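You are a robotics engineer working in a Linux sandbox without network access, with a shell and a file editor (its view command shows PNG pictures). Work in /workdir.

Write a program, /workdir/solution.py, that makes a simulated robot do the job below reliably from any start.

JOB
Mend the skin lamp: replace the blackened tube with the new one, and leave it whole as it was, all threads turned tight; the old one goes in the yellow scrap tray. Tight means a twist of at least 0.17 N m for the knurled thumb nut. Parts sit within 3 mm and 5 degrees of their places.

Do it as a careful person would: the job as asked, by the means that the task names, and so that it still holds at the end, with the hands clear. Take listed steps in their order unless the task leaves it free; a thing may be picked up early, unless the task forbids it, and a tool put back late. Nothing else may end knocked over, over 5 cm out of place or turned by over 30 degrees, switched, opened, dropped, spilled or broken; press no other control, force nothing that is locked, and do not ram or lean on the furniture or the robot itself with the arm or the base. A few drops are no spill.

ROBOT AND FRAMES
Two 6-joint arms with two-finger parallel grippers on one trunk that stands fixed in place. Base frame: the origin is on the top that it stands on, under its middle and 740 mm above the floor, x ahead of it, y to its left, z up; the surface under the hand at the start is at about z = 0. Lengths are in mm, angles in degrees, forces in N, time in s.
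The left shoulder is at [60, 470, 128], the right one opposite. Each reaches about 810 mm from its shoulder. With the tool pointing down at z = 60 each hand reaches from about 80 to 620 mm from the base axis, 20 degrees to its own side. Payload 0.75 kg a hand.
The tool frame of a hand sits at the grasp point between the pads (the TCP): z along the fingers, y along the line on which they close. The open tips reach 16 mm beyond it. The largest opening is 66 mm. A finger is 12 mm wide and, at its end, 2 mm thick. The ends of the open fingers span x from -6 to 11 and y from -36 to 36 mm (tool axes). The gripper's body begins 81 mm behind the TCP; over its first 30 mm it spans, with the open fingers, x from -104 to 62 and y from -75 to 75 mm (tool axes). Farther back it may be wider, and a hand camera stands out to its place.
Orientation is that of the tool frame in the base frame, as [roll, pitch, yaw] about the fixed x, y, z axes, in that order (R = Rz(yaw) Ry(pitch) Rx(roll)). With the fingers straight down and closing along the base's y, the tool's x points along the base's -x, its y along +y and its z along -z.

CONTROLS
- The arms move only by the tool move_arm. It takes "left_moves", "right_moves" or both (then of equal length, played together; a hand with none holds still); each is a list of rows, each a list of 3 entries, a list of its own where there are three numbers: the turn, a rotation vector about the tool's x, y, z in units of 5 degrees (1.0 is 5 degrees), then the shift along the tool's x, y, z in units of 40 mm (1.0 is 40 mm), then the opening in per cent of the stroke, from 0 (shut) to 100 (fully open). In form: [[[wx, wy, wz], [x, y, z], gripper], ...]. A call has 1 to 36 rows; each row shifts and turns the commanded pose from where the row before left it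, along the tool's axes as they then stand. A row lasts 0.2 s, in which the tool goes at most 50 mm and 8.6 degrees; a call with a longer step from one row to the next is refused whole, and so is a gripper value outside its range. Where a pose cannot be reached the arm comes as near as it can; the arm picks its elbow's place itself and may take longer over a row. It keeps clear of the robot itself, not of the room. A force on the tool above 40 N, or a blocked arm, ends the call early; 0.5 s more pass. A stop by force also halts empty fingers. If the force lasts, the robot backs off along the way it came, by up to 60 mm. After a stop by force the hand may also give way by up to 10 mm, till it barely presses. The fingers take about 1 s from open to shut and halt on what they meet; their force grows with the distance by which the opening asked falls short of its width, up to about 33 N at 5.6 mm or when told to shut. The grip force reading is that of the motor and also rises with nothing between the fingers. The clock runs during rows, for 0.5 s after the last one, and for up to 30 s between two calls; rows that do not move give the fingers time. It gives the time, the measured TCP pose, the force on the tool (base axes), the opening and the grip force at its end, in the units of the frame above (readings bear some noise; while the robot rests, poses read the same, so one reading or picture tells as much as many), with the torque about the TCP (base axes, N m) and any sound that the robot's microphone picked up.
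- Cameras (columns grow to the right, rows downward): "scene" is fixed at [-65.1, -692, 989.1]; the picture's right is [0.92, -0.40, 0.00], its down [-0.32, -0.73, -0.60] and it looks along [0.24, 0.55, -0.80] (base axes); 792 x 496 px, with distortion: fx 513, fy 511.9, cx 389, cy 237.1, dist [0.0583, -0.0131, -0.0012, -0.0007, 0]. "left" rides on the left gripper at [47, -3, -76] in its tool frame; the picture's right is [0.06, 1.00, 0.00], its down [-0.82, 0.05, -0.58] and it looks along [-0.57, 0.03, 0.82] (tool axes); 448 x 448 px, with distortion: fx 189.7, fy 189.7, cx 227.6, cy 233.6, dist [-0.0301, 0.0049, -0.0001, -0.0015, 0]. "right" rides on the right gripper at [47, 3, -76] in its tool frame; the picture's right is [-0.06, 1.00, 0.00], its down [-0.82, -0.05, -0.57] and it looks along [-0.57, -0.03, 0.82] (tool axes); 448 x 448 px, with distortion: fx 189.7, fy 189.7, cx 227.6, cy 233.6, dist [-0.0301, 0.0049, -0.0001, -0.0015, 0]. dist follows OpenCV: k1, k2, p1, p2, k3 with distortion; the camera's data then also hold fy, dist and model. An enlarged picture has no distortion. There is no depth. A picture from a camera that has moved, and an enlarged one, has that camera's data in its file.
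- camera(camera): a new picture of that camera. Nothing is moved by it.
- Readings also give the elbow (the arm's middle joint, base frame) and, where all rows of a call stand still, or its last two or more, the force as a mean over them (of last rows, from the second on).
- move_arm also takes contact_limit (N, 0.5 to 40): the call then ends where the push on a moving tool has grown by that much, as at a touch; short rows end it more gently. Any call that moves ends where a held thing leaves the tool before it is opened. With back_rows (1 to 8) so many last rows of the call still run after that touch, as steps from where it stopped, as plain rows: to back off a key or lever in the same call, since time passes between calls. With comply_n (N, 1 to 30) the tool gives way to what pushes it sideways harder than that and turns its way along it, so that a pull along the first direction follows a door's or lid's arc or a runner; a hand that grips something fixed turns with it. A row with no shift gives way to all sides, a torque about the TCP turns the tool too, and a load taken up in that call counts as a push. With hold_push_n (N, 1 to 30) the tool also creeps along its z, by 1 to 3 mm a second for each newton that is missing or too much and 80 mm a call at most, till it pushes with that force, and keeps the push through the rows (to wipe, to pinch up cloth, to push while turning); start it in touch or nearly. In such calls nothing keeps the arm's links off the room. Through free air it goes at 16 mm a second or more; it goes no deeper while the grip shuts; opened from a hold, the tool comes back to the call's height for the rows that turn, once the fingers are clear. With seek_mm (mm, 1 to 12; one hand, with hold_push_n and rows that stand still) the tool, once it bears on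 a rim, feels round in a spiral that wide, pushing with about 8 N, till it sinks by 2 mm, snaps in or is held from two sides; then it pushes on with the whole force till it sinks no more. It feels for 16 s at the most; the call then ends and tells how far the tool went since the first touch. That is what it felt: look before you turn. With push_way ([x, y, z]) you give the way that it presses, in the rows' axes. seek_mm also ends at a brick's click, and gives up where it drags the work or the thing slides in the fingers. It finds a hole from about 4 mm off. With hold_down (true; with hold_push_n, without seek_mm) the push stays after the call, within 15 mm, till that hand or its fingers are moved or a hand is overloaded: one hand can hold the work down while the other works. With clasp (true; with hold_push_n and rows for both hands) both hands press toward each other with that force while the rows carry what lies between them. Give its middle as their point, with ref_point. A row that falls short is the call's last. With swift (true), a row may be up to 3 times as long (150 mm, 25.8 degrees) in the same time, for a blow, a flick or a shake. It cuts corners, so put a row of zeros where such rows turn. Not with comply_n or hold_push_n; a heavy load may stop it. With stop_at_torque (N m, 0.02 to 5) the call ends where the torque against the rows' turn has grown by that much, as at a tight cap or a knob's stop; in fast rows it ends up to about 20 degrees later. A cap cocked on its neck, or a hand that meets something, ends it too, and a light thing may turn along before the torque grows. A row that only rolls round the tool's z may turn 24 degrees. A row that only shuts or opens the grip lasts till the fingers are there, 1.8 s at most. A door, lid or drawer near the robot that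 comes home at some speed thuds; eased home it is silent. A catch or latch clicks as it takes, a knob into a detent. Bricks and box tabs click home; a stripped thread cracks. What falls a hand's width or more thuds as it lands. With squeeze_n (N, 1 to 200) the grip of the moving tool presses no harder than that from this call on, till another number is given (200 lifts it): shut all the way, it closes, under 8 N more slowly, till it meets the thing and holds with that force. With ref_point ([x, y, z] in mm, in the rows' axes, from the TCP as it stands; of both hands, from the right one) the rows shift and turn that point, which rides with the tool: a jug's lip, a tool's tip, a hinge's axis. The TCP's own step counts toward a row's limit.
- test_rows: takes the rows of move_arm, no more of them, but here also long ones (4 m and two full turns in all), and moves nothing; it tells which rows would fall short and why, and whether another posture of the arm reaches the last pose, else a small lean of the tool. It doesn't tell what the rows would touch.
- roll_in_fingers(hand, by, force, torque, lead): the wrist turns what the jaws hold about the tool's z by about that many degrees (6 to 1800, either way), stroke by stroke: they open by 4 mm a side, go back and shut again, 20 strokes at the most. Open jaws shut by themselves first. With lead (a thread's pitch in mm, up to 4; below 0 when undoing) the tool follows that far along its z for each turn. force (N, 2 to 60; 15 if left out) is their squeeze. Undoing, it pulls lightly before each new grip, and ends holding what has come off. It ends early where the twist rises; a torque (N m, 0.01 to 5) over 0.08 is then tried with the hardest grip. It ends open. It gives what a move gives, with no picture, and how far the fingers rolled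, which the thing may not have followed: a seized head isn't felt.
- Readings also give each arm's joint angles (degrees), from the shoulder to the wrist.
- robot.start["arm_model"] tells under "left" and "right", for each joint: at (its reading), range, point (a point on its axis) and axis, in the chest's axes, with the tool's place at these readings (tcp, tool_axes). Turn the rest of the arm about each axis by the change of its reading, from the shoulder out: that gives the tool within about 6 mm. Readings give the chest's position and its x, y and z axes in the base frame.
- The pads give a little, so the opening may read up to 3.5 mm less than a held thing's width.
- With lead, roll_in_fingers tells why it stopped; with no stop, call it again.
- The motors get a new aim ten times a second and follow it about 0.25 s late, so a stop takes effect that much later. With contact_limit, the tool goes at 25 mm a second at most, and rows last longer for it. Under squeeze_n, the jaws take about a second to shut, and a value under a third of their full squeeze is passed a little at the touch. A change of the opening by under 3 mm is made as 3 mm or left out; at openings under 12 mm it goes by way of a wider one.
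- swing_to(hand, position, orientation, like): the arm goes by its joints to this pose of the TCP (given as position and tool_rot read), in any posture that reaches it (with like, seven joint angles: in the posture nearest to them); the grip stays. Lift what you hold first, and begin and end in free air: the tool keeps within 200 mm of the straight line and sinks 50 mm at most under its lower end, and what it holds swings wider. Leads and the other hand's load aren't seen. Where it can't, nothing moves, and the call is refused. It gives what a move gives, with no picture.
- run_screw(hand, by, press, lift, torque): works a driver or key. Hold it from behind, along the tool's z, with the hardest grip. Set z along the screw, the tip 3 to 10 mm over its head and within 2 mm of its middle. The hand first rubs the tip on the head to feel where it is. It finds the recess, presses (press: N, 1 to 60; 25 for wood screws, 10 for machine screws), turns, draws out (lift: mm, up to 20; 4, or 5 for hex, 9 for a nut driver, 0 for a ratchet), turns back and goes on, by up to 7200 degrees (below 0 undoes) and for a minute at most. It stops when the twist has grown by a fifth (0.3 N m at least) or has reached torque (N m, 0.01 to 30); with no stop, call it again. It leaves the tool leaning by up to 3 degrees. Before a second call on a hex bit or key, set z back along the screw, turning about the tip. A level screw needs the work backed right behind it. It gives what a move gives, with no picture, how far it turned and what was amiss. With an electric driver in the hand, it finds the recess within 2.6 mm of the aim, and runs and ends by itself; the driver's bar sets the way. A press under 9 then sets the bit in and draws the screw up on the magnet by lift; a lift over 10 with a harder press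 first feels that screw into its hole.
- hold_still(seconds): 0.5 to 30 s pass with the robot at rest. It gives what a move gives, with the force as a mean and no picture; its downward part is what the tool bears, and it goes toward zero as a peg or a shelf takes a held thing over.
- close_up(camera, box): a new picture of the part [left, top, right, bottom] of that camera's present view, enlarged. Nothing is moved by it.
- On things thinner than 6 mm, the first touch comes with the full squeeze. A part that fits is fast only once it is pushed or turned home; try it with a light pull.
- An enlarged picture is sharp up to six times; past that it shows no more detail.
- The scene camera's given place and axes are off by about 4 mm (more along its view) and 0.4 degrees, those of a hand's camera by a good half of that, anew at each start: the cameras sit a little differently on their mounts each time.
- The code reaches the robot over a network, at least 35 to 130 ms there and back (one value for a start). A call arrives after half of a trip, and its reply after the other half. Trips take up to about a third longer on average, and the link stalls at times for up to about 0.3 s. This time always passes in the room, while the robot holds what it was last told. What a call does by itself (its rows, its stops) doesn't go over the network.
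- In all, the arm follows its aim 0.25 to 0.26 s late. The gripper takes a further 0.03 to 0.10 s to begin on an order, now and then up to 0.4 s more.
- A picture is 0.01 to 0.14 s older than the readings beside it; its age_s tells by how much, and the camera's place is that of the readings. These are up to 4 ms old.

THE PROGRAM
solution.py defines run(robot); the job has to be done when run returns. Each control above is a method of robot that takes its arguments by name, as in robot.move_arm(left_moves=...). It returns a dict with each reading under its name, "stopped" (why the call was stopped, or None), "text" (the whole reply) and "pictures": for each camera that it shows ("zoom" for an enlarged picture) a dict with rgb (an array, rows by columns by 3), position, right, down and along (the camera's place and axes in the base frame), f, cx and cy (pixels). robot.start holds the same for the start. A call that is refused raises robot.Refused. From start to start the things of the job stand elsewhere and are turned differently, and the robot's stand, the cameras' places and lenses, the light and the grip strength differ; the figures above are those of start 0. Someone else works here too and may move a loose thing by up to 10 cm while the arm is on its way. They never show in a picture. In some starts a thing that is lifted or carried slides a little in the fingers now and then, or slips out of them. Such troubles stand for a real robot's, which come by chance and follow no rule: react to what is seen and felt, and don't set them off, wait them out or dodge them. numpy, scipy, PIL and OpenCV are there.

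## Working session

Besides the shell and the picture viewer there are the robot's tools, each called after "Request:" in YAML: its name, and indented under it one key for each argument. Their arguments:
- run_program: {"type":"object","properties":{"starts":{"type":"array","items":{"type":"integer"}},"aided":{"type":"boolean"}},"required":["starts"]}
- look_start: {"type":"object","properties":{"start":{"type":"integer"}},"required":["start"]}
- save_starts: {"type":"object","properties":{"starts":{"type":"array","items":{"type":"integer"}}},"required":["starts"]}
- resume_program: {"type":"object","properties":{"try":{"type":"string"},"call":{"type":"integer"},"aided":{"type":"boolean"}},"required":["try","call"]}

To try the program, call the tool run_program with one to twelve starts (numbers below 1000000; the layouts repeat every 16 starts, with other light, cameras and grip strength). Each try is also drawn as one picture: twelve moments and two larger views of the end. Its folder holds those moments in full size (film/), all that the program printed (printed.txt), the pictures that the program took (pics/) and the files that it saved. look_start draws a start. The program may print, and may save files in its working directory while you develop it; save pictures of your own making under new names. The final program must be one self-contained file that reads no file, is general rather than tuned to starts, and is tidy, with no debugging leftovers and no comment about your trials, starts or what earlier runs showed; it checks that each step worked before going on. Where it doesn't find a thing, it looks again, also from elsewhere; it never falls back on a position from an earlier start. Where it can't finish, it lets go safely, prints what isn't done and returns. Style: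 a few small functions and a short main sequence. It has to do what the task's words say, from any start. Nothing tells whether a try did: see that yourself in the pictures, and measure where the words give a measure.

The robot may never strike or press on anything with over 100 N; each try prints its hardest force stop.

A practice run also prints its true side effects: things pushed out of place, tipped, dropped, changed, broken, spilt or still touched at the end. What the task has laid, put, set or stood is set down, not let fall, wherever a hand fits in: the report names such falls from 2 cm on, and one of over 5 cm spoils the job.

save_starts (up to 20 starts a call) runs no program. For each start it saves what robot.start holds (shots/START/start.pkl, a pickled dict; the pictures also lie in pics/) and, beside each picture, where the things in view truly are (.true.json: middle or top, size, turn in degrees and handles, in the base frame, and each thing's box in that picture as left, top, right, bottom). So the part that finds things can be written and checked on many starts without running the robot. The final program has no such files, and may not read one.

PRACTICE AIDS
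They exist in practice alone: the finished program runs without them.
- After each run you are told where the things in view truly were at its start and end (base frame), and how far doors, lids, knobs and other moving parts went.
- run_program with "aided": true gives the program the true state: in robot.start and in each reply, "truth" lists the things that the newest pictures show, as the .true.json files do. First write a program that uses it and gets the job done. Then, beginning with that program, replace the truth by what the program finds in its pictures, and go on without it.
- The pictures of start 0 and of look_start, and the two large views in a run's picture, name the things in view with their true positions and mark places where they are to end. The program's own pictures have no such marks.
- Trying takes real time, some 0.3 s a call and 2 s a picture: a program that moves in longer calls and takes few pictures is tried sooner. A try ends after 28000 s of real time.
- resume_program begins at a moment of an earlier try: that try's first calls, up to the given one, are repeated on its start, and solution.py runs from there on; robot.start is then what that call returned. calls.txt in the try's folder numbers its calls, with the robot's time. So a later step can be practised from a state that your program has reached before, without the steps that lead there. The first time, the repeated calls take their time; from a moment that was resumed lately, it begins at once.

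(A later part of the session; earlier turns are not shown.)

```bash
cd /workdir; ls; ls dev; cat dev/lib1.py
```

```text
dev
pics
runs
shots
solution.py
start0
v
base0.py
e.py
e0.py
harness.py
lib1.py
off.py
pv.py
vis0.py
import numpy as np, cv2
from scipy.spatial.transform import Rotation
from numpy.linalg import inv, norm
UP = np.array([0., 0., 1.])
def frame(R=None, p=(0, 0, 0)):
    T = np.eye(4); T[:3, 3] = p
    if R is not None: T[:3, :3] = R[:3, :3]
    return T
def shift(*p): return frame(None, p)
def apply(T, P): return np.asarray(P, float) @ T[:3, :3].T + T[:3, 3]
def rot(w): return Rotation.from_rotvec(w, degrees=True).as_matrix()
def rotvec(R): return Rotation.from_matrix(R[:3, :3]).as_rotvec(degrees=True)
def unit(v): return v / (norm(v, axis=-1, keepdims=True) + 1e-12)
def down(heading, lean=0): return rot([0, 0, heading]) @ np.diag([-1., 1, -1]) @ rot([0, -lean, 0])
def gap(A, B): return np.r_[A[:3, 3] - B[:3, 3], rotvec(A @ inv(B))]
def nudge(T, d): return frame(rot(d[3:]) @ T[:3, :3], T[:3, 3] + d[:3])

class View:
    def __init__(s, p):
        s.rgb = cv2.GaussianBlur(p['rgb'].astype(np.float32), (0, 0), 0.7)
        s.pose = frame(Rotation.from_matrix(np.array([p['right'], p['down'], p['along']]).T).as_matrix(), p['position'])
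        s.f = np.array([p['f'], p.get('fy', p['f'])]); s.c = np.array([p['cx'], p['cy']]) - OFF
        s.dist = np.array(p.get('dist', [0] * 5), float)
        r, g, b = cv2.split(s.rgb)
        s.maps = dict(purple=np.clip(((b - g) / (b + g + 12) - .05) / .1, 0, 1), light=np.log((r + g + b) / 3 + 15))
        s.blind = np.ones(r.shape, np.uint8); s.blind[4:-4, 4:-4] = 0
    def px(s, P):
        z = np.maximum(P[..., 2], 1); x = P[..., 0] / z; y = P[..., 1] / z
        k1, k2, p1, p2, k3 = s.dist; r = np.minimum(x * x + y * y, 4); k = 1 + k1 * r + k2 * r * r
        return np.stack([x * k + 2 * p1 * x * y + p2 * (r + 2 * x * x), y * k + p1 * (r + 2 * y * y) + 2 * p2 * x * y], -1) * s.f + s.c
    def ray(s, uv):
        xy = cv2.undistortPoints(((np.asarray(uv, float) - s.c) / s.f).reshape(-1, 1, 2), np.eye(3), s.dist).reshape(-1, 2)
        return np.c_[xy, np.ones(len(xy))]
    def hide(s, P):
        cv2.fillConvexPoly(s.blind, cv2.convexHull(np.clip(s.px(P), -3000, 3000).astype(np.int32)), 1)
OFF = 0.5
def sample(im, uv):
    m = uv.astype(np.float32).reshape(len(uv), -1, 2)
    return cv2.remap(im, m[..., 0], m[..., 1], cv2.INTER_LINEAR, borderMode=cv2.BORDER_REPLICATE).reshape(uv.shape[:-1] + im.shape[2:])

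def find_edges(v, T, edges, reach):
    """edges: (points, tangents, outward, map name, sign). Returns where each is seen."""
    P, A, N, name, sign = edges
    C = apply(T, P); u = v.px(C)
    n = unit((v.px(apply(T, P + A * .1)) - u)[:, ::-1] * [1, -1])
    n *= np.sign(((v.px(apply(T, P + N * .1)) - u) * n).sum(1))[:, None]
    shown = (sample(v.blind, u) == 0) & (C[:, 2] > 10)
    o = np.arange(-reach - 2, reach + 2.01, .5)
    pr = sample(v.maps[name], u[:, None] + n[:, None] * o[:, None]) * sign
    step = (pr[:, :-8] + pr[:, 2:-6] - pr[:, 6:-2] - pr[:, 8:]) / 2; o = o[4:-4]
    i = (step * (1 - .5 * (o / reach) ** 2)).argmax(1); k = np.arange(len(P))
    u = u + n * o[i, None]; ok = shown & (step[k, i] > .4)
    f = np.arange(-3.5, 3.51, .5)
    col = sample(v.rgb, u[:, None] + n[:, None] * f[:, None])
    g = ((col[:, 3:] - col[:, :-3]) * unit(col[:, -3] - col[:, 2])[:, None]).sum(2); f = f[3:] - .75
    j = g[:, 1:-1].argmax(1) + 1; a, b, c = g[k, j - 1], g[k, j], g[k, j + 1]
    u = u + n * (f[j] + .5 * np.clip((a - c) / (2 * (a - 2 * b + c) - 1e-6), -1, 1))[:, None]
    return u, n, ok & (b >= a) & (b >= c) & (sample(v.blind, u) == 0), shown

def fit(views, model, T, prior=(8, 4), reaches=(16, 8, 4, 2, 2), pivot=(0, 0, 100), dbg=None):
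    T0 = T; pivot = np.array(pivot, float); stiff = 1 / np.repeat(prior, 6 // len(prior)) ** 2.
    for reach in reaches:
        E = [e for e in model(inv(T)[:3, 3]) if len(e[0])]; M = []; total = 0
        for v in views:
            U, n, ok, shown = map(np.concatenate, zip(*[find_edges(v, T, e, reach) for e in E]))
            M.append((v, np.concatenate([e[0] for e in E])[ok], U[ok], n[ok])); total += shown.sum()
        for it in range(5):
            Jm, r = [], []
            for v, P, U, n in M:
                C = apply(T, P); u = v.px(C); r.append(((U - u) * n).sum(1))
                G = np.stack([((v.px(C + e * .01) - u) * n).sum(1) * 100 for e in np.eye(3)], 1)
                Jm.append(np.c_[G, np.radians(np.cross(C - pivot, G))])
            Jm, r = np.concatenate(Jm), np.concatenate(r)
            s = max(reach / (1 + it), .5); w = .5 / (1 + (r / s) ** 2) ** 2 / s ** 2
            D = T @ inv(T0); off = np.r_[apply(D, pivot) - pivot, rotvec(D)]
            d = np.linalg.solve(Jm.T @ (Jm * w[:, None]) + np.diag(stiff), Jm.T @ (w * r) - stiff * off)
            Q = rot(d[3:]); T = frame(Q, pivot - Q @ pivot + d[:3]) @ T
    if dbg is not None:
        N = np.concatenate([e[2] for e in E])[ok]
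        dbg.update(M=M, r=r, N=N, P=M[-1][1], mm=r[-len(N):] / (G * (N @ T[:3, :3].T)).sum(1), tag=np.concatenate([[i] * len(e[0]) for i, e in enumerate(E)])[ok], E=E)
    good = (abs(r) < .8).sum()
    return T, good, good / max(total, 1)

def box(cx, cy, hx, hy, r, step=3):
    P, N = [], []
    for sg in (1, -1):
        for t in np.linspace(-1, 1, int(2 * (hx - r) / step) + 2): P.append((cx + t * (hx - r), cy + sg * hy)); N.append((0, sg))
        for t in np.linspace(-1, 1, int(2 * (hy - r) / step) + 2): P.append((cx + sg * hx, cy + t * (hy - r))); N.append((sg, 0))
    return np.array(P, float), np.array(N, float)
def prism(o, z0, z1, eye, hole=False):
    P, N = o; N = -N if hole else N
    f = ((eye[:2] - P) * N).sum(1) > 0; N = np.c_[N, 0 * f]
    return np.c_[P, np.where(f, z0, z1)], np.cross(N, UP), N
def unhidden(e, eye, solids):
    P = e[0]; keep = np.ones(len(P), bool)
    for lo, hi in solids:
        d = eye - P + 1e-9; a, b = (np.array(lo) - P) / d, (np.array(hi) - P) / d
        keep &= np.maximum(np.minimum(a, b).max(1), 0) >= np.maximum(a, b).min(1)
    return tuple(x[keep] for x in e)
WINDOWS = [np.concatenate(a) for a in zip(*[box(x, y, 19.5, 12.75, 2) for x in (-43, 0, 43) for y in (-50, 50)])]
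RIM, HOOD = box(0, 0, 100, 76, 10), box(0, 0, 50, 24, 7)
def cover(eye):
    hood = [((-51, -25, 45.1), (51, 25, 66))]
    return [(*unhidden(prism(RIM, 22, 45, eye), eye, hood), 'purple', 1), (*unhidden(prism(WINDOWS, 42, 45, eye, True), eye, hood), 'purple', 1),
            (*prism(HOOD, 45, 65, eye), 'purple', -1)]
def finger_edges(w):
    P, A, N = [], [], []
    a, b, c = np.array([7.9, 0, 16]), np.array([-2.1, 0, 16]), np.array([7.9, 1.43, 16])
    for s in (1, -1):
        for p, q, n, out in ((b, b + np.array([-.357, .1, -1]) * 40, 20, (-1, -1, 0)), (a, b, 10, (0, -1, 1)), (a, c, 1, (1, 0, 0)), (c, c + np.array([.202, .42, -1]) * 30, 20, (1, 0, 0))):
            for t in (np.arange(n) + 1) / (n + 1):
                P.append((p + (q - p) * t + [0, w / 2, 0]) * [1, s, 1]); A.append(unit(q - p) * [1, s, 1]); N.append(np.array(out) * [1, s, 1.])
    return [(np.array(P), np.array(A), np.array(N), 'light', -1.5)]
def hide_fingers(v, T, w):
    for s in (1, -1):
        P = np.array([(x, s * (w / 2 + y), z) for z, xs, ys in ((17, (-3, 9.5), (-1.5, 3)), (-50, (-27, 23), (5, 30))) for x in xs for y in ys])
        v.hide(apply(T, np.concatenate([P[:4] * (1 - t) + P[4:] * t for t in np.linspace(0, 1.3, 6)])))

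JOINTS = [0, 1, 3, 4, 5, 6]
class Hand:
    def __init__(s, robot, side):
        s.robot, s.side, s.r, s.grip = robot, side, robot.start, 100
        s.model = robot.start['arm_model'][side]
        s.eye = inv(s.read()) @ View(robot.start['pictures'][side]).pose
        s.error = np.zeros(6)
    def get(s, name): return np.array(s.r[f'{s.side}_{name}'], float)
    def read(s): return frame(Rotation.from_euler('xyz', s.get('tool_rot'), degrees=True).as_matrix(), s.get('position'))
    def pose(s): return nudge(s.read(), s.error)
    def jacobian(s):
        T, cols, m = shift(*s.r['chest position']), [], s.model
        for j in JOINTS:
            a, c = T[:3, :3] @ m['axis'][j], apply(T, m['point'][j])
            cols.append(np.r_[np.radians(np.cross(a, s.get('position') - c)), a])
            Q = rot(a * (s.get('joint angles')[j] - m['at'][j])); T = frame(Q, c - Q @ c) @ T
        return np.array(cols).T
    def rows(s, path, step=30):
        T, out = s.read(), []
        for G in path:
            d = gap(G, T); n = int(max(1, np.ceil(norm(d[:3]) / step), np.ceil(norm(d[3:]) / 8)))
            for _ in range(n):
                R = T[:3, :3].T; out.append([(R @ d[3:] / n / 5).tolist(), (R @ d[:3] / n / 40).tolist(), s.grip]); T = nudge(T, d / n)
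        return out
    def play(s, rows, **k):
        for i in range(0, len(rows), 36):
            s.r = s.robot.move_arm(**{s.side + '_moves': rows[i:i + 36]}, **k)
            if s.r['stopped']: break
        return s.r['stopped']
    def go(s, *path, step=30, **k): return s.play(s.rows([nudge(T, -s.error) for T in path], step), **k)
    def by(s, x, y, z, **k): return s.go(shift(x, y, z) @ s.pose(), **k)
    def jaws(s, mm, **k):
        s.grip = float(np.clip(mm / 66 * 100, 0, 100)); return s.go(s.pose(), **k)
    def settle(s, T, amp=1.4):
        J = s.jacobian(); up = np.linalg.solve(J, [0, 0, 12, 0, 0, 0]); way = np.sign(up)
        way[[0, 3, 5]] = 1, -np.sign(J[:3, 0] @ J[:3, 3]), 1
        d = J @ (way * np.maximum(abs(up), amp))
        return s.go(*[nudge(T, d * k) for k in (1, 1, .7, .4, .2, .07, 0)])
    def view(s, box=None):
        p = s.robot.camera(camera=s.side)['pictures'][s.side] if box is None else s.robot.close_up(camera=s.side, box=box)['pictures']['zoom']
        return View(p)
    def calibrate(s):
        v = s.view([130, 110, 330, 310]); E = finger_edges(s.get('width'))
        T, good, part = fit([v], lambda eye: E, inv(s.eye), (2, .15))
        print('calib', gap(inv(T), s.eye), good, part); s.eye = inv(T)
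    def locate(s, model, O, prior=(8, 4), box=None):
        v = s.view(box); hide_fingers(v, inv(s.eye), s.get('width'))
        T, good, part = fit([v], model, inv(s.pose() @ s.eye) @ O, prior)
        s.error = gap(O @ inv(s.eye @ T), s.read()); print('  locate', s.error, good, round(part, 2))
def join(parts): return [np.concatenate(a) for a in zip(*parts)]
def body(eye):
    cr = join([prism(box(u * 69, v * 50, 10.6, 12, 1.5, 1.5), 14, 36.5, eye) for u in (-1, 1) for v in (-1, 1)])
    cr = [x[cr[0][:, 0] * cr[2][:, 0] >= 0] for x in cr]
    tubes = [((-74, v - 8, 22), (74, v + 8, 35.9)) for v in (-50, 50)]
    return [(*prism(box(0, 0, 47, 21, 2, 2), 14, 14, eye), 'light', -1.5), (*unhidden(cr, eye, tubes), 'light', -1),
            (*prism(box(0, 0, 100, 76, 10), 22, 22, eye), 'light', 3), (*prism(box(0, 0, 97, 73, 10), 22, 22, eye), 'light', -3)]
```

```bash
cd /workdir; cat dev/harness.py; echo ------; cat dev/e0.py; echo ------; cat dev/e.py; echo -----; cat dev/off.py; echo ----; cat dev/pv.py
```

```text
import time, pickle
np.set_printoptions(precision=2, suppress=True, linewidth=200)
LOG = []
class Logged:
    def __init__(s, r): s.r = r; s.start = r.start; s.Refused = r.Refused; LOG.append(('start', {}, r.start))
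    def __getattr__(s, n):
        f = getattr(s.r, n)
        def g(**k):
            t = time.time(); o = f(**k); o['real'] = time.time() - t; LOG.append((n, k, o)); return o
        return g
def show(tag, h):
    r = h.r; s = h.side
    extra = [l for l in r['text'].split('\n') if not l.startswith(('left', 'right', 'chest', 'clock'))]
    print(f'#{len(LOG)-1}', tag, r['clock'], h.pose()[:3, 3].round(1), 'F', r[s + '_contact_force'], 'M', r[s + '_moment'], 'w', r[s + '_width'], r[s + '_grasp_force'], r['stopped'], extra)
def truth(*names):
    t = [r for n, k, r in LOG if r.get('truth')][-1]['truth']
    print('   truth', [(o['name'], o.get('centre'), o['yaw'], o.get('tilt')) for o in t if any(n in o['name'] for n in names)])
def run(robot):
    try: main(Logged(robot))
    finally: pickle.dump(LOG, open('log.pkl', 'wb'))
------
def roll(h,deg,dz=0,per=24,**k):
    n=int(np.ceil(abs(deg)/per)); return h.play([[[0,0,deg/n/5],[0,0,dz/n/40],h.grip]]*n,**k)
def loc(h,model,O,prior=(3,1),wide=False,box=None,hide=()):
    v=h.view(box); hide_fingers(v,inv(h.eye),h.get('width'))
    for P in hide: v.hide(P)
    offs=[(0,0)]+([(x,y) for x in (-12,0,12) for y in (-12,0,12)] if wide else [])
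    T,g,p=max((fit([v],model,inv(shift(x,y,0)@h.pose()@h.eye)@O,prior,reaches=(16,8,4,2,2) if wide else (8,4,2,2)) for x,y in offs),key=lambda a:a[1])
    h.error=gap(O@inv(h.eye@T),h.read()); print('  loc',h.side,h.error,g,round(p,2))
def exact(h,T,tol=.6,n=6):
    for i in range(n):
        h.settle(T); d=gap(h.pose(),T)
        if norm(d[:2])<tol and abs(d[2])<2 and norm(d[3:])<tol: break
    print('  exact',i+1,d)
def resume(robot,first='007_start10'):
    L=pickle.load(open(f'/workdir/runs/{first}/log.pkl','rb'))
    now=robot.start; robot.start=L[0][2]
    H=[Hand(robot,s) for s in ('right','left')]
    for h in H: h.r=now; h.grip=float(min(100,h.get('width')/.66))
    H[0].eye=nudge(H[0].eye,np.array([-.13,-.45,.56,0,0,.19]))
    return H
------
def main(robot):
    LAMP=frame(rot([0,0,90]),[133,-143,0])
    h,l=resume(robot); h.error=np.array([1.8,8,.3,1,-3.6,3.1])
    loc(h,body,LAMP)
    T=frame(down(-80,-10),apply(LAMP,[-62,-20,80])); h.go(shift(0,0,30)@T); loc(h,body,LAMP); exact(h,T,1); loc(h,body,LAMP); h.jaws(0)
    T=frame(down(-80,-10),apply(LAMP,[-62,-20,45]))@shift(-3,0,-16); exact(h,T,1)
    h.by(0,0,-20,step=8); h.by(0,0,-25,step=3,contact_limit=8); show('touch',h)
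    l.go(frame(down(-50),(250,300,220))); l.jaws(40); l.calibrate(); l.grip=100
    G=frame(down(-90,40),apply(LAMP,[10,-50,30]))@shift(-3,0,-7)
    l.go(shift(0,120,110)@G); loc(l,body,LAMP,(8,4),True)
    l.go(shift(0,20,50)@G); loc(l,body,LAMP,(5,2),True); 
    exact(l,shift(0,0,30)@G,1); loc(l,body,LAMP); l.jaws(30); exact(l,shift(0,0,30)@G,1)
    l.by(0,0,-30,step=8); show('at',l); robot.camera(camera='scene')
    h.play([[[0,0,0],[0,0,0],0]]*8,hold_push_n=25,hold_down=True); show('hold',h)
    l.jaws(0,squeeze_n=200); show('grip',l); l.view()
    for i in range(9):
        l.by(0,0,5,step=3); show('pull',l); h.r=l.r; print('      ',h.pose()[:3,3],h.get('contact_force')); l.view(); truth('black','body')
    l.by(0,0,30)
    h.r=l.r; h.by(0,0,60); show('off',h); l.r=h.r
    G=frame(down(-90,40),(254,170,12))@shift(-3,0,-7)
    l.go(shift(0,0,70)@G,step=20); l.view(); l.go(shift(0,0,20)@G); l.by(0,0,-35,step=2,contact_limit=6); show('tray',l); l.view(); truth('black')
    l.jaws(30); l.by(0,0,80); l.go(frame(down(-50),(250,330,220))); show('end',l)
-----
import numpy as np, cv2, json, pickle, glob
from scipy.spatial.transform import Rotation as Rot
np.set_printoptions(precision=2,suppress=True,linewidth=180)
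def loadpic(n):
    d=json.load(open(n.replace('.png','.json'))); d={k:(np.array(v) if isinstance(v,list) else v) for k,v in d.items()}; d['rgb']=cv2.imread(n)[:,:,::-1].copy(); return d
def proj(p,X):
    R=np.array([p['right'],p['down'],p['along']]); c=(np.asarray(X,float)-p['position'])@R.T
    x=c[...,0]/c[...,2]; y=c[...,1]/c[...,2]
    if 'dist' in p:
        k1,k2,p1,p2,k3=p['dist']; r=x*x+y*y; s=1+k1*r+k2*r*r+k3*r**3
        x,y=x*s+2*p1*x*y+p2*(r+2*x*x), y*s+p1*(r+2*y*y)+2*p2*x*y
    return np.stack([x*p['f']+p['cx'],y*p.get('fy',p['f'])+p['cy']],-1)
def ortho(p,x0,x1,y0,y1,z,s=4,grid=10):
    # columns: y ; rows: x
    ys=np.arange(y0,y1,1/s); xs=np.arange(x0,x1,1/s)
    Y,X=np.meshgrid(ys,xs); uv=proj(p,np.stack([X,Y,np.full_like(X,z)],-1)).astype(np.float32)
    im=cv2.remap(p['rgb'][:,:,::-1].copy(),uv[...,0],uv[...,1],cv2.INTER_LINEAR)
    return im
def log(d): return pickle.load(open(glob.glob(f'/workdir/runs/{d}*/log.pkl')[0],'rb'))
def sheet(ims,n,name,w=None):
    if w: ims=[cv2.resize(i,(w,int(i.shape[0]*w/i.shape[1])),interpolation=cv2.INTER_AREA) for i in ims]
    H=max(i.shape[0] for i in ims);W=max(i.shape[1] for i in ims)
    o=np.zeros((H*((len(ims)+n-1)//n),W*n,3),np.uint8)
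    for k,i in enumerate(ims): o[k//n*H:k//n*H+i.shape[0],k%n*W:k%n*W+i.shape[1]]=i
    cv2.imwrite('/workdir/v/'+name+'.png',o)
----
import sys; sys.path.insert(0,'/workdir/dev')
from off import *
L=log(sys.argv[1])
if len(sys.argv)==2: print([(i,n[:2],k['camera'][0]) for i,(n,k,r) in enumerate(L) if 'camera' in k])
else:
    ims=[]
    for i in map(int,sys.argv[3:]):
        im=list(L[i][2]['pictures'].values())[0]['rgb'][:,:,::-1]; im=(255*(im/255.)**.75).astype(np.uint8).copy(); cv2.putText(im,str(i),(5,20),0,.7,(0,0,255),2); ims.append(im)
    sheet(ims,int(sys.argv[2]),'a')
```

```bash
cd /workdir; ls runs; ls runs/009*; tail -8 runs/009*/calls.txt | cut -c1-250; cat runs/009*/printed.txt | cut -c1-260 | tail -50; python3 -c "
import json
d=json.load(open('shots/10/pics/000_scene.true.json'));print(json.dumps(d)[:4000])"
```

```text
002_start2
002_start4
003_start4
004_start10
004_start8
005_start10
006_start10
007_start10
008_start10
009_start10
calls.txt
film
film.png
log.pkl
pics
printed.txt
solution.py
234 299.6 s move_arm
235 299.6 s camera
236 300.6 s move_arm
237 304.4 s move_arm
238 304.4 s camera
239 305.4 s move_arm
240 306.5 s move_arm
241 308.7 s move_arm
  loc right [ 1.04  7.43  0.89  0.79 -3.43  3.36] 439 0.88
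  loc right [ 2.18  6.56  1.25  0.63 -3.22  3.3 ] 425 0.89
  exact 2 [ 0.08 -0.04  0.45  0.07  0.08 -0.11]
  loc right [ 0.71  7.43  1.38  0.68 -3.12  3.76] 343 0.89
  exact 3 [-0.09  0.58  0.64 -0.13 -0.15  0.08]
#12 touch 260.9 [ 155.2 -209.5   31.2] F [3.2, 6.1, 0.6] M [-0.07, -0.08, 0.04] w 0.0 25.8 stopped in row 6 (right hand): the force on the tool changed by as much as was asked; the commanded pose now lies on the row's line, as far along as the tool got ["stopp
calib [ 0.89  0.25 -1.83 -0.05  0.04  0.02] 101 0.9901960784313726
  loc left [-1.32  0.05 -4.96  2.51 -2.04 -2.77] 484 0.73
  loc left [-4.38  0.03 -6.83  1.79 -1.96 -2.84] 350 0.73
  exact 4 [-0.08 -0.77  1.98  0.   -0.07  0.36]
  loc left [-5.45 -0.29 -6.32  2.12 -2.97 -2.62] 306 0.74
  exact 1 [ 0.65  0.11  1.29 -0.21 -0.05 -0.05]
#27 at 281.4 [ 183.2 -130.6   41.3] F [1.1, -1.4, 3.8] M [0.22, 0.03, -0.13] w 30.1 0.1 None []
#29 hold 283.6 [ 156.9 -205.5   31. ] F [-0.6, -7.3, 28.6] M [-0.24, 0.1, 0.08] w 0.0 26.1 None []
#30 grip 284.5 [ 184.9 -130.    39.9] F [1.2, -2.0, 5.2] M [0.21, 0.15, -0.06] w 14.3 33.1 None []
#32 pull 285.5 [ 184.8 -130.    39.9] F [-0.2, 1.3, 1.9] M [-0.3, 0.07, -0.04] w 14.3 32.7 None []
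       [ 156.91 -205.47   30.88] [ -0.5 -11.9  31.5]
   truth [('blackened tube', [184.0, -138.0, 30.0], -90.0, 0), ('skin lamp body', [134.0, -205.0, 28.0], -90.0, 0)]
#34 pull 286.5 [ 184.5 -129.5   40. ] F [0.7, -2.2, -2.3] M [-0.57, -0.13, 0.15] w 14.3 32.9 None []
       [ 157.11 -204.97   30.98] [ -3.1 -10.5  31.2]
   truth [('blackened tube', [184.0, -137.0, 30.0], -90.0, 0), ('skin lamp body', [134.0, -205.0, 28.0], -90.0, 0)]
#36 pull 287.6 [ 184.1 -128.3   39.9] F [0.7, -4.6, -5.9] M [-0.58, -0.11, 0.16] w 14.3 33.1 None []
       [ 157.31 -203.87   31.08] [-0.7 -7.9 29.1]
   truth [('blackened tube', [184.0, -136.0, 30.0], -89.0, 0), ('skin lamp body', [134.0, -204.0, 28.0], -89.0, 0)]
#38 pull 288.8 [ 183.5 -127.3   39.8] F [2.0, -6.4, -9.9] M [-0.52, -0.14, 0.26] w 14.3 33.7 None []
       [ 157.31 -203.07   31.08] [-2.  -9.7 33.9]
   truth [('blackened tube', [183.0, -135.0, 30.0], -89.0, 0), ('skin lamp body', [134.0, -203.0, 28.0], -89.0, 0)]
#40 pull 289.8 [ 183.2 -126.1   40.1] F [1.2, -8.0, -11.2] M [-0.51, -0.08, 0.27] w 14.3 33.5 None []
       [ 157.71 -201.97   30.98] [ 0.1 -7.4 29.5]
   truth [('blackened tube', [183.0, -133.0, 30.0], -89.0, 0), ('skin lamp body', [134.0, -202.0, 28.0], -89.0, 0)]
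#42 pull 290.8 [ 182.6 -124.6   40.2] F [1.5, -9.5, -13.9] M [-0.48, -0.16, 0.26] w 14.3 33.2 None []
       [ 157.91 -200.67   30.88] [-2.  -8.1 30.5]
   truth [('blackened tube', [183.0, -132.0, 30.0], -89.0, 0), ('skin lamp body', [134.0, -200.0, 28.0], -89.0, 0)]
#44 pull 291.9 [ 182.2 -123.7   40.3] F [2.5, -12.2, -16.7] M [-0.5, -0.19, 0.38] w 14.3 33.1 None []
       [ 157.81 -199.77   30.98] [-1.7 -8.  32.1]
   truth [('blackened tube', [182.0, -131.0, 30.0], -89.0, 0), ('skin lamp body', [134.0, -199.0, 28.0], -89.0, 0)]
#46 pull 292.9 [ 181.4 -122.5   40.3] F [0.4, -9.3, -19.8] M [-0.53, -0.12, 0.34] w 14.3 32.8 None []
       [ 158.11 -198.67   30.88] [-1.9 -7.2 30.6]
   truth [('blackened tube', [182.0, -129.0, 30.0], -88.0, 0), ('skin lamp body', [134.0, -198.0, 28.0], -88.0, 0)]
#48 pull 293.9 [ 182.  -125.5   62.2] F [0.1, -1.7, -7.1] M [-0.27, -0.04, 0.07] w 14.3 32.6 None ['heard: pop']
       [ 158.11 -198.37   30.78] [ -4.  -10.4  35.2]
   truth [('blackened tube', [183.0, -133.0, 52.0], -89.0, 2), ('skin lamp body', [134.0, -198.0, 28.0], -88.0, 0)]
#51 off 295.9 [ 152.3 -210.3   68.7] F [-0.7, -0.5, -7.4] M [0.22, -0.01, -0.06] w 0.0 26.4 None []
#55 tray 304.4 [256.7 170.6  19.4] F [-0.6, -1.2, -0.6] M [0.18, -0.13, 0.23] w 14.3 33.2 stopped in row 16 (left hand): the force on the tool changed by as much as was asked; the commanded pose now lies on the row's line, as far along as the tool got ["stoppe
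   truth [('blackened tube', [252.0, 158.0, 13.0], -92.0, 3)]
#59 end 308.7 [247.5 327.7 221.7] F [-1.6, -0.4, -4.6] M [-0.17, -0.09, -0.01] w 30.1 0.0 None []
{"time_s": 0.0, "things": [{"name": "lamp front cover", "centre": [134.0, -130.0, 43.0], "size": [200.0, 152.0, 44.0], "yaw": -90.0, "tilt": 0, "foot_top_z": [22.0, 65.0], "box": [422, 194, 552, 310]}, {"name": "white tube", "centre": [84.0, -130.0, 30.0], "size": [148.0, 16.0, 16.0], "yaw": -90.0, "tilt": 0, "foot_top_z": [22.0, 38.0], "box": [495, 235, 534, 284]}, {"name": "new tube", "centre": [302.0, -351.0, 8.0], "size": [148.0, 16.0, 16.0], "yaw": -165.0, "tilt": 97, "foot_top_z": [-1.0, 17.0], "box": [431, 140, 502, 163]}, {"name": "knurled thumb nut", "centre": [134.0, -43.0, 53.0], "size": [25.0, 24.0, 16.0], "yaw": -90.0, "tilt": 0, "foot_top_z": [45.0, 61.0], "box": [456, 265, 471, 281]}, {"name": "knurled thumb nut", "centre": [134.0, -217.0, 53.0], "size": [25.0, 24.0, 16.0], "yaw": -90.0, "tilt": 0, "foot_top_z": [45.0, 61.0], "box": [505, 203, 520, 217]}, {"name": "blackened tube", "centre": [184.0, -130.0, 30.0], "size": [148.0, 16.0, 16.0], "yaw": -90.0, "tilt": 0, "foot_top_z": [22.0, 38.0], "box": [444, 211, 485, 258]}, {"name": "yellow scrap tray", "top": [254.0, 160.0, 4.0], "size": [182.0, 82.0], "yaw": -90.0}, {"name": "lens tissue box", "centre": [559.0, 420.0, 25.0], "size": [120.0, 65.0, 50.0], "yaw": -79.0, "tilt": 0, "foot_top_z": [0.0, 50.0], "box": [25, 337, 99, 408]}, {"name": "tube packing rest", "centre": [306.0, -488.0, 10.0], "size": [140.0, 50.0, 20.0], "yaw": -66.0, "tilt": 0, "foot_top_z": [0.0, 20.0], "box": [482, 94, 510, 141]}, {"name": "skin lamp body", "centre": [134.0, -198.0, 28.0], "size": [335.0, 152.0, 56.0], "yaw": -90.0, "tilt": 0, "foot_top_z": [0.0, 56.0], "box":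 [421, 171, 553, 317]}, {"name": "leaflet", "centre": [476.0, -16.0, 133.0], "size": [420.0, 193.0, 265.0], "yaw": -91.0, "tilt": 0, "foot_top_z": [0.0, 265.0], "box": [153, 33, 402, 320]}, {"name": "yellow scrap tray", "centre": [254.0, 160.0, 14.0], "size": [190.0, 90.0, 28.0], "yaw": -90.0, "tilt": 0, "foot_top_z": [0.0, 28.0], "box": [275, 284, 388, 398]}, {"name": "drying beads tub", "centre": [559.0, 800.0, 45.0], "size": [72.0, 70.0, 90.0], "yaw": -102.0, "tilt": 0, "foot_top_z": [0.0, 90.0]}]}
```

View /workdir/start0/pics/000_scene.png

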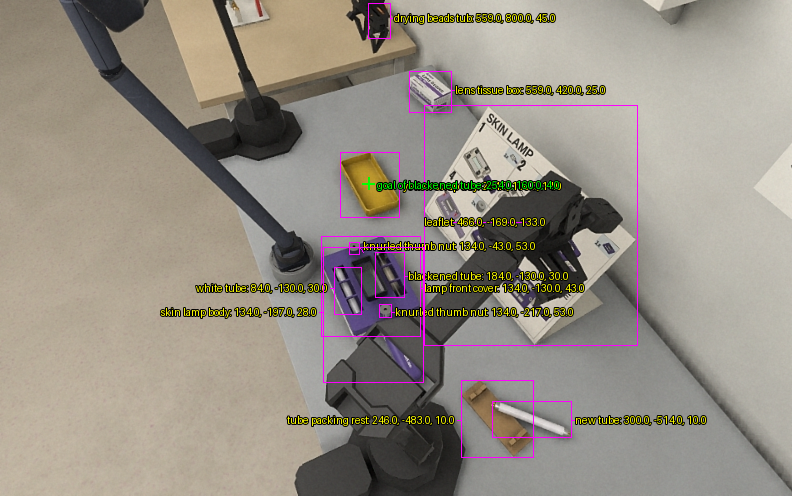

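```bash
cd /workdir; ls v; ls runs/002_start2 runs/002_start2/pics runs/003_start4/pics| head -80; for i in $(seq 0 15); do python3 -c "
import json
d=json.load(open('shots/$i/pics/000_scene.true.json'))
print($i,[(t['name'][:8],t['centre'],t['yaw'],t['tilt']) for t in d['things'] if t['name'] in ('new tube','tube packing rest','leaflet')])"; done
```

```text
a.png
b.png
m0.png
m1.png
m2.png
m3.png
runs/002_start2:
calls.txt
film
film.png
lamp.png
pics
poster.png
printed.txt
solution.py
tube.png

runs/002_start2/pics:
000_left.json
000_left.png
000_right.json
000_right.png
000_scene.json
000_scene.png
001_zoom.json
001_zoom.png
002_zoom.json
002_zoom.png
003_zoom.json
003_zoom.png

runs/003_start4/pics:
000_left.json
000_left.png
000_right.json
000_right.png
000_scene.json
000_scene.png
007_right.json
007_right.png
037_right.json
037_right.png
039_right.json
039_right.png
040_scene.json
040_scene.png
042_right.json
042_right.png
044_right.json
044_right.png
046_right.json
046_right.png
048_right.json
048_right.png
0 [('new tube', [300.0, -514.0, 10.0], 135.0, 8), ('tube pac', [246.0, -483.0, 10.0], -77.0, 0), ('leaflet', [466.0, -169.0, 133.0], -83.0, 0)]
1 [('new tube', [304.0, -340.0, 8.0], -90.0, 0), ('leaflet', [442.0, -153.0, 133.0], -86.0, 0), ('tube pac', [254.0, -470.0, 10.0], -90.0, 0)]
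2 [('new tube', [313.0, -467.0, 11.0], 177.0, 11), ('tube pac', [269.0, -473.0, 10.0], -99.0, 0), ('leaflet', [463.0, -195.0, 133.0], -78.0, 0)]
3 [('new tube', [350.0, -445.0, 8.0], -61.0, 0), ('tube pac', [254.0, -470.0, 10.0], -90.0, 0), ('leaflet', [443.0, -125.0, 133.0], -97.0, 0)]
4 [('new tube', [296.0, -231.0, 8.0], -109.0, 0), ('tube pac', [254.0, -470.0, 10.0], -90.0, 0)]
5 [('new tube', [265.0, -341.0, 8.0], 86.0, 0), ('leaflet', [452.0, -223.0, 133.0], -102.0, 0), ('tube pac', [219.0, -477.0, 10.0], -98.0, 0)]
6 [('new tube', [337.0, -359.0, 11.0], -17.0, 2), ('tube pac', [372.0, -406.0, 10.0], -124.0, 0)]
7 [('new tube', [298.0, -407.0, 12.0], -154.0, 11), ('tube pac', [315.0, -374.0, 10.0], -93.0, 0), ('leaflet', [494.0, -112.0, 133.0], -81.0, 0)]
8 [('new tube', [350.0, -358.0, 10.0], 24.0, 12), ('tube pac', [266.0, -400.0, 10.0], -79.0, 0), ('leaflet', [495.0, -86.0, 133.0], -89.0, 0)]
9 [('new tube', [222.0, -646.0, 8.0], 46.0, 94), ('leaflet', [471.0, -217.0, 133.0], -81.0, 0), ('tube pac', [193.0, -511.0, 10.0], -110.0, 0)]
10 [('new tube', [302.0, -351.0, 8.0], -165.0, 97), ('tube pac', [306.0, -488.0, 10.0], -66.0, 0), ('leaflet', [476.0, -16.0, 133.0], -91.0, 0)]
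11 [('new tube', [296.0, -394.0, 10.0], -90.0, 7), ('tube pac', [275.0, -460.0, 10.0], -67.0, 0), ('leaflet', [473.0, -198.0, 133.0], -97.0, 0)]
12 [('new tube', [280.0, -277.0, 8.0], 133.0, 0), ('leaflet', [497.0, -143.0, 133.0], -87.0, 0), ('tube pac', [254.0, -470.0, 10.0], -90.0, 0)]
13 [('new tube', [325.0, -401.0, 8.0], 81.0, 0), ('leaflet', [482.0, -243.0, 133.0], -96.0, 0), ('tube pac', [254.0, -470.0, 10.0], -90.0, 0)]
14 [('new tube', [333.0, -493.0, 8.0], 97.0, 0), ('tube pac', [254.0, -470.0, 10.0], -90.0, 0), ('leaflet', [449.0, -168.0, 133.0], -86.0, 0)]
15 [('new tube', [304.0, -391.0, 16.0], 78.0, 13), ('tube pac', [286.0, -497.0, 10.0], -97.0, 0), ('leaflet', [475.0, -283.0, 133.0], -94.0, 0)]
```

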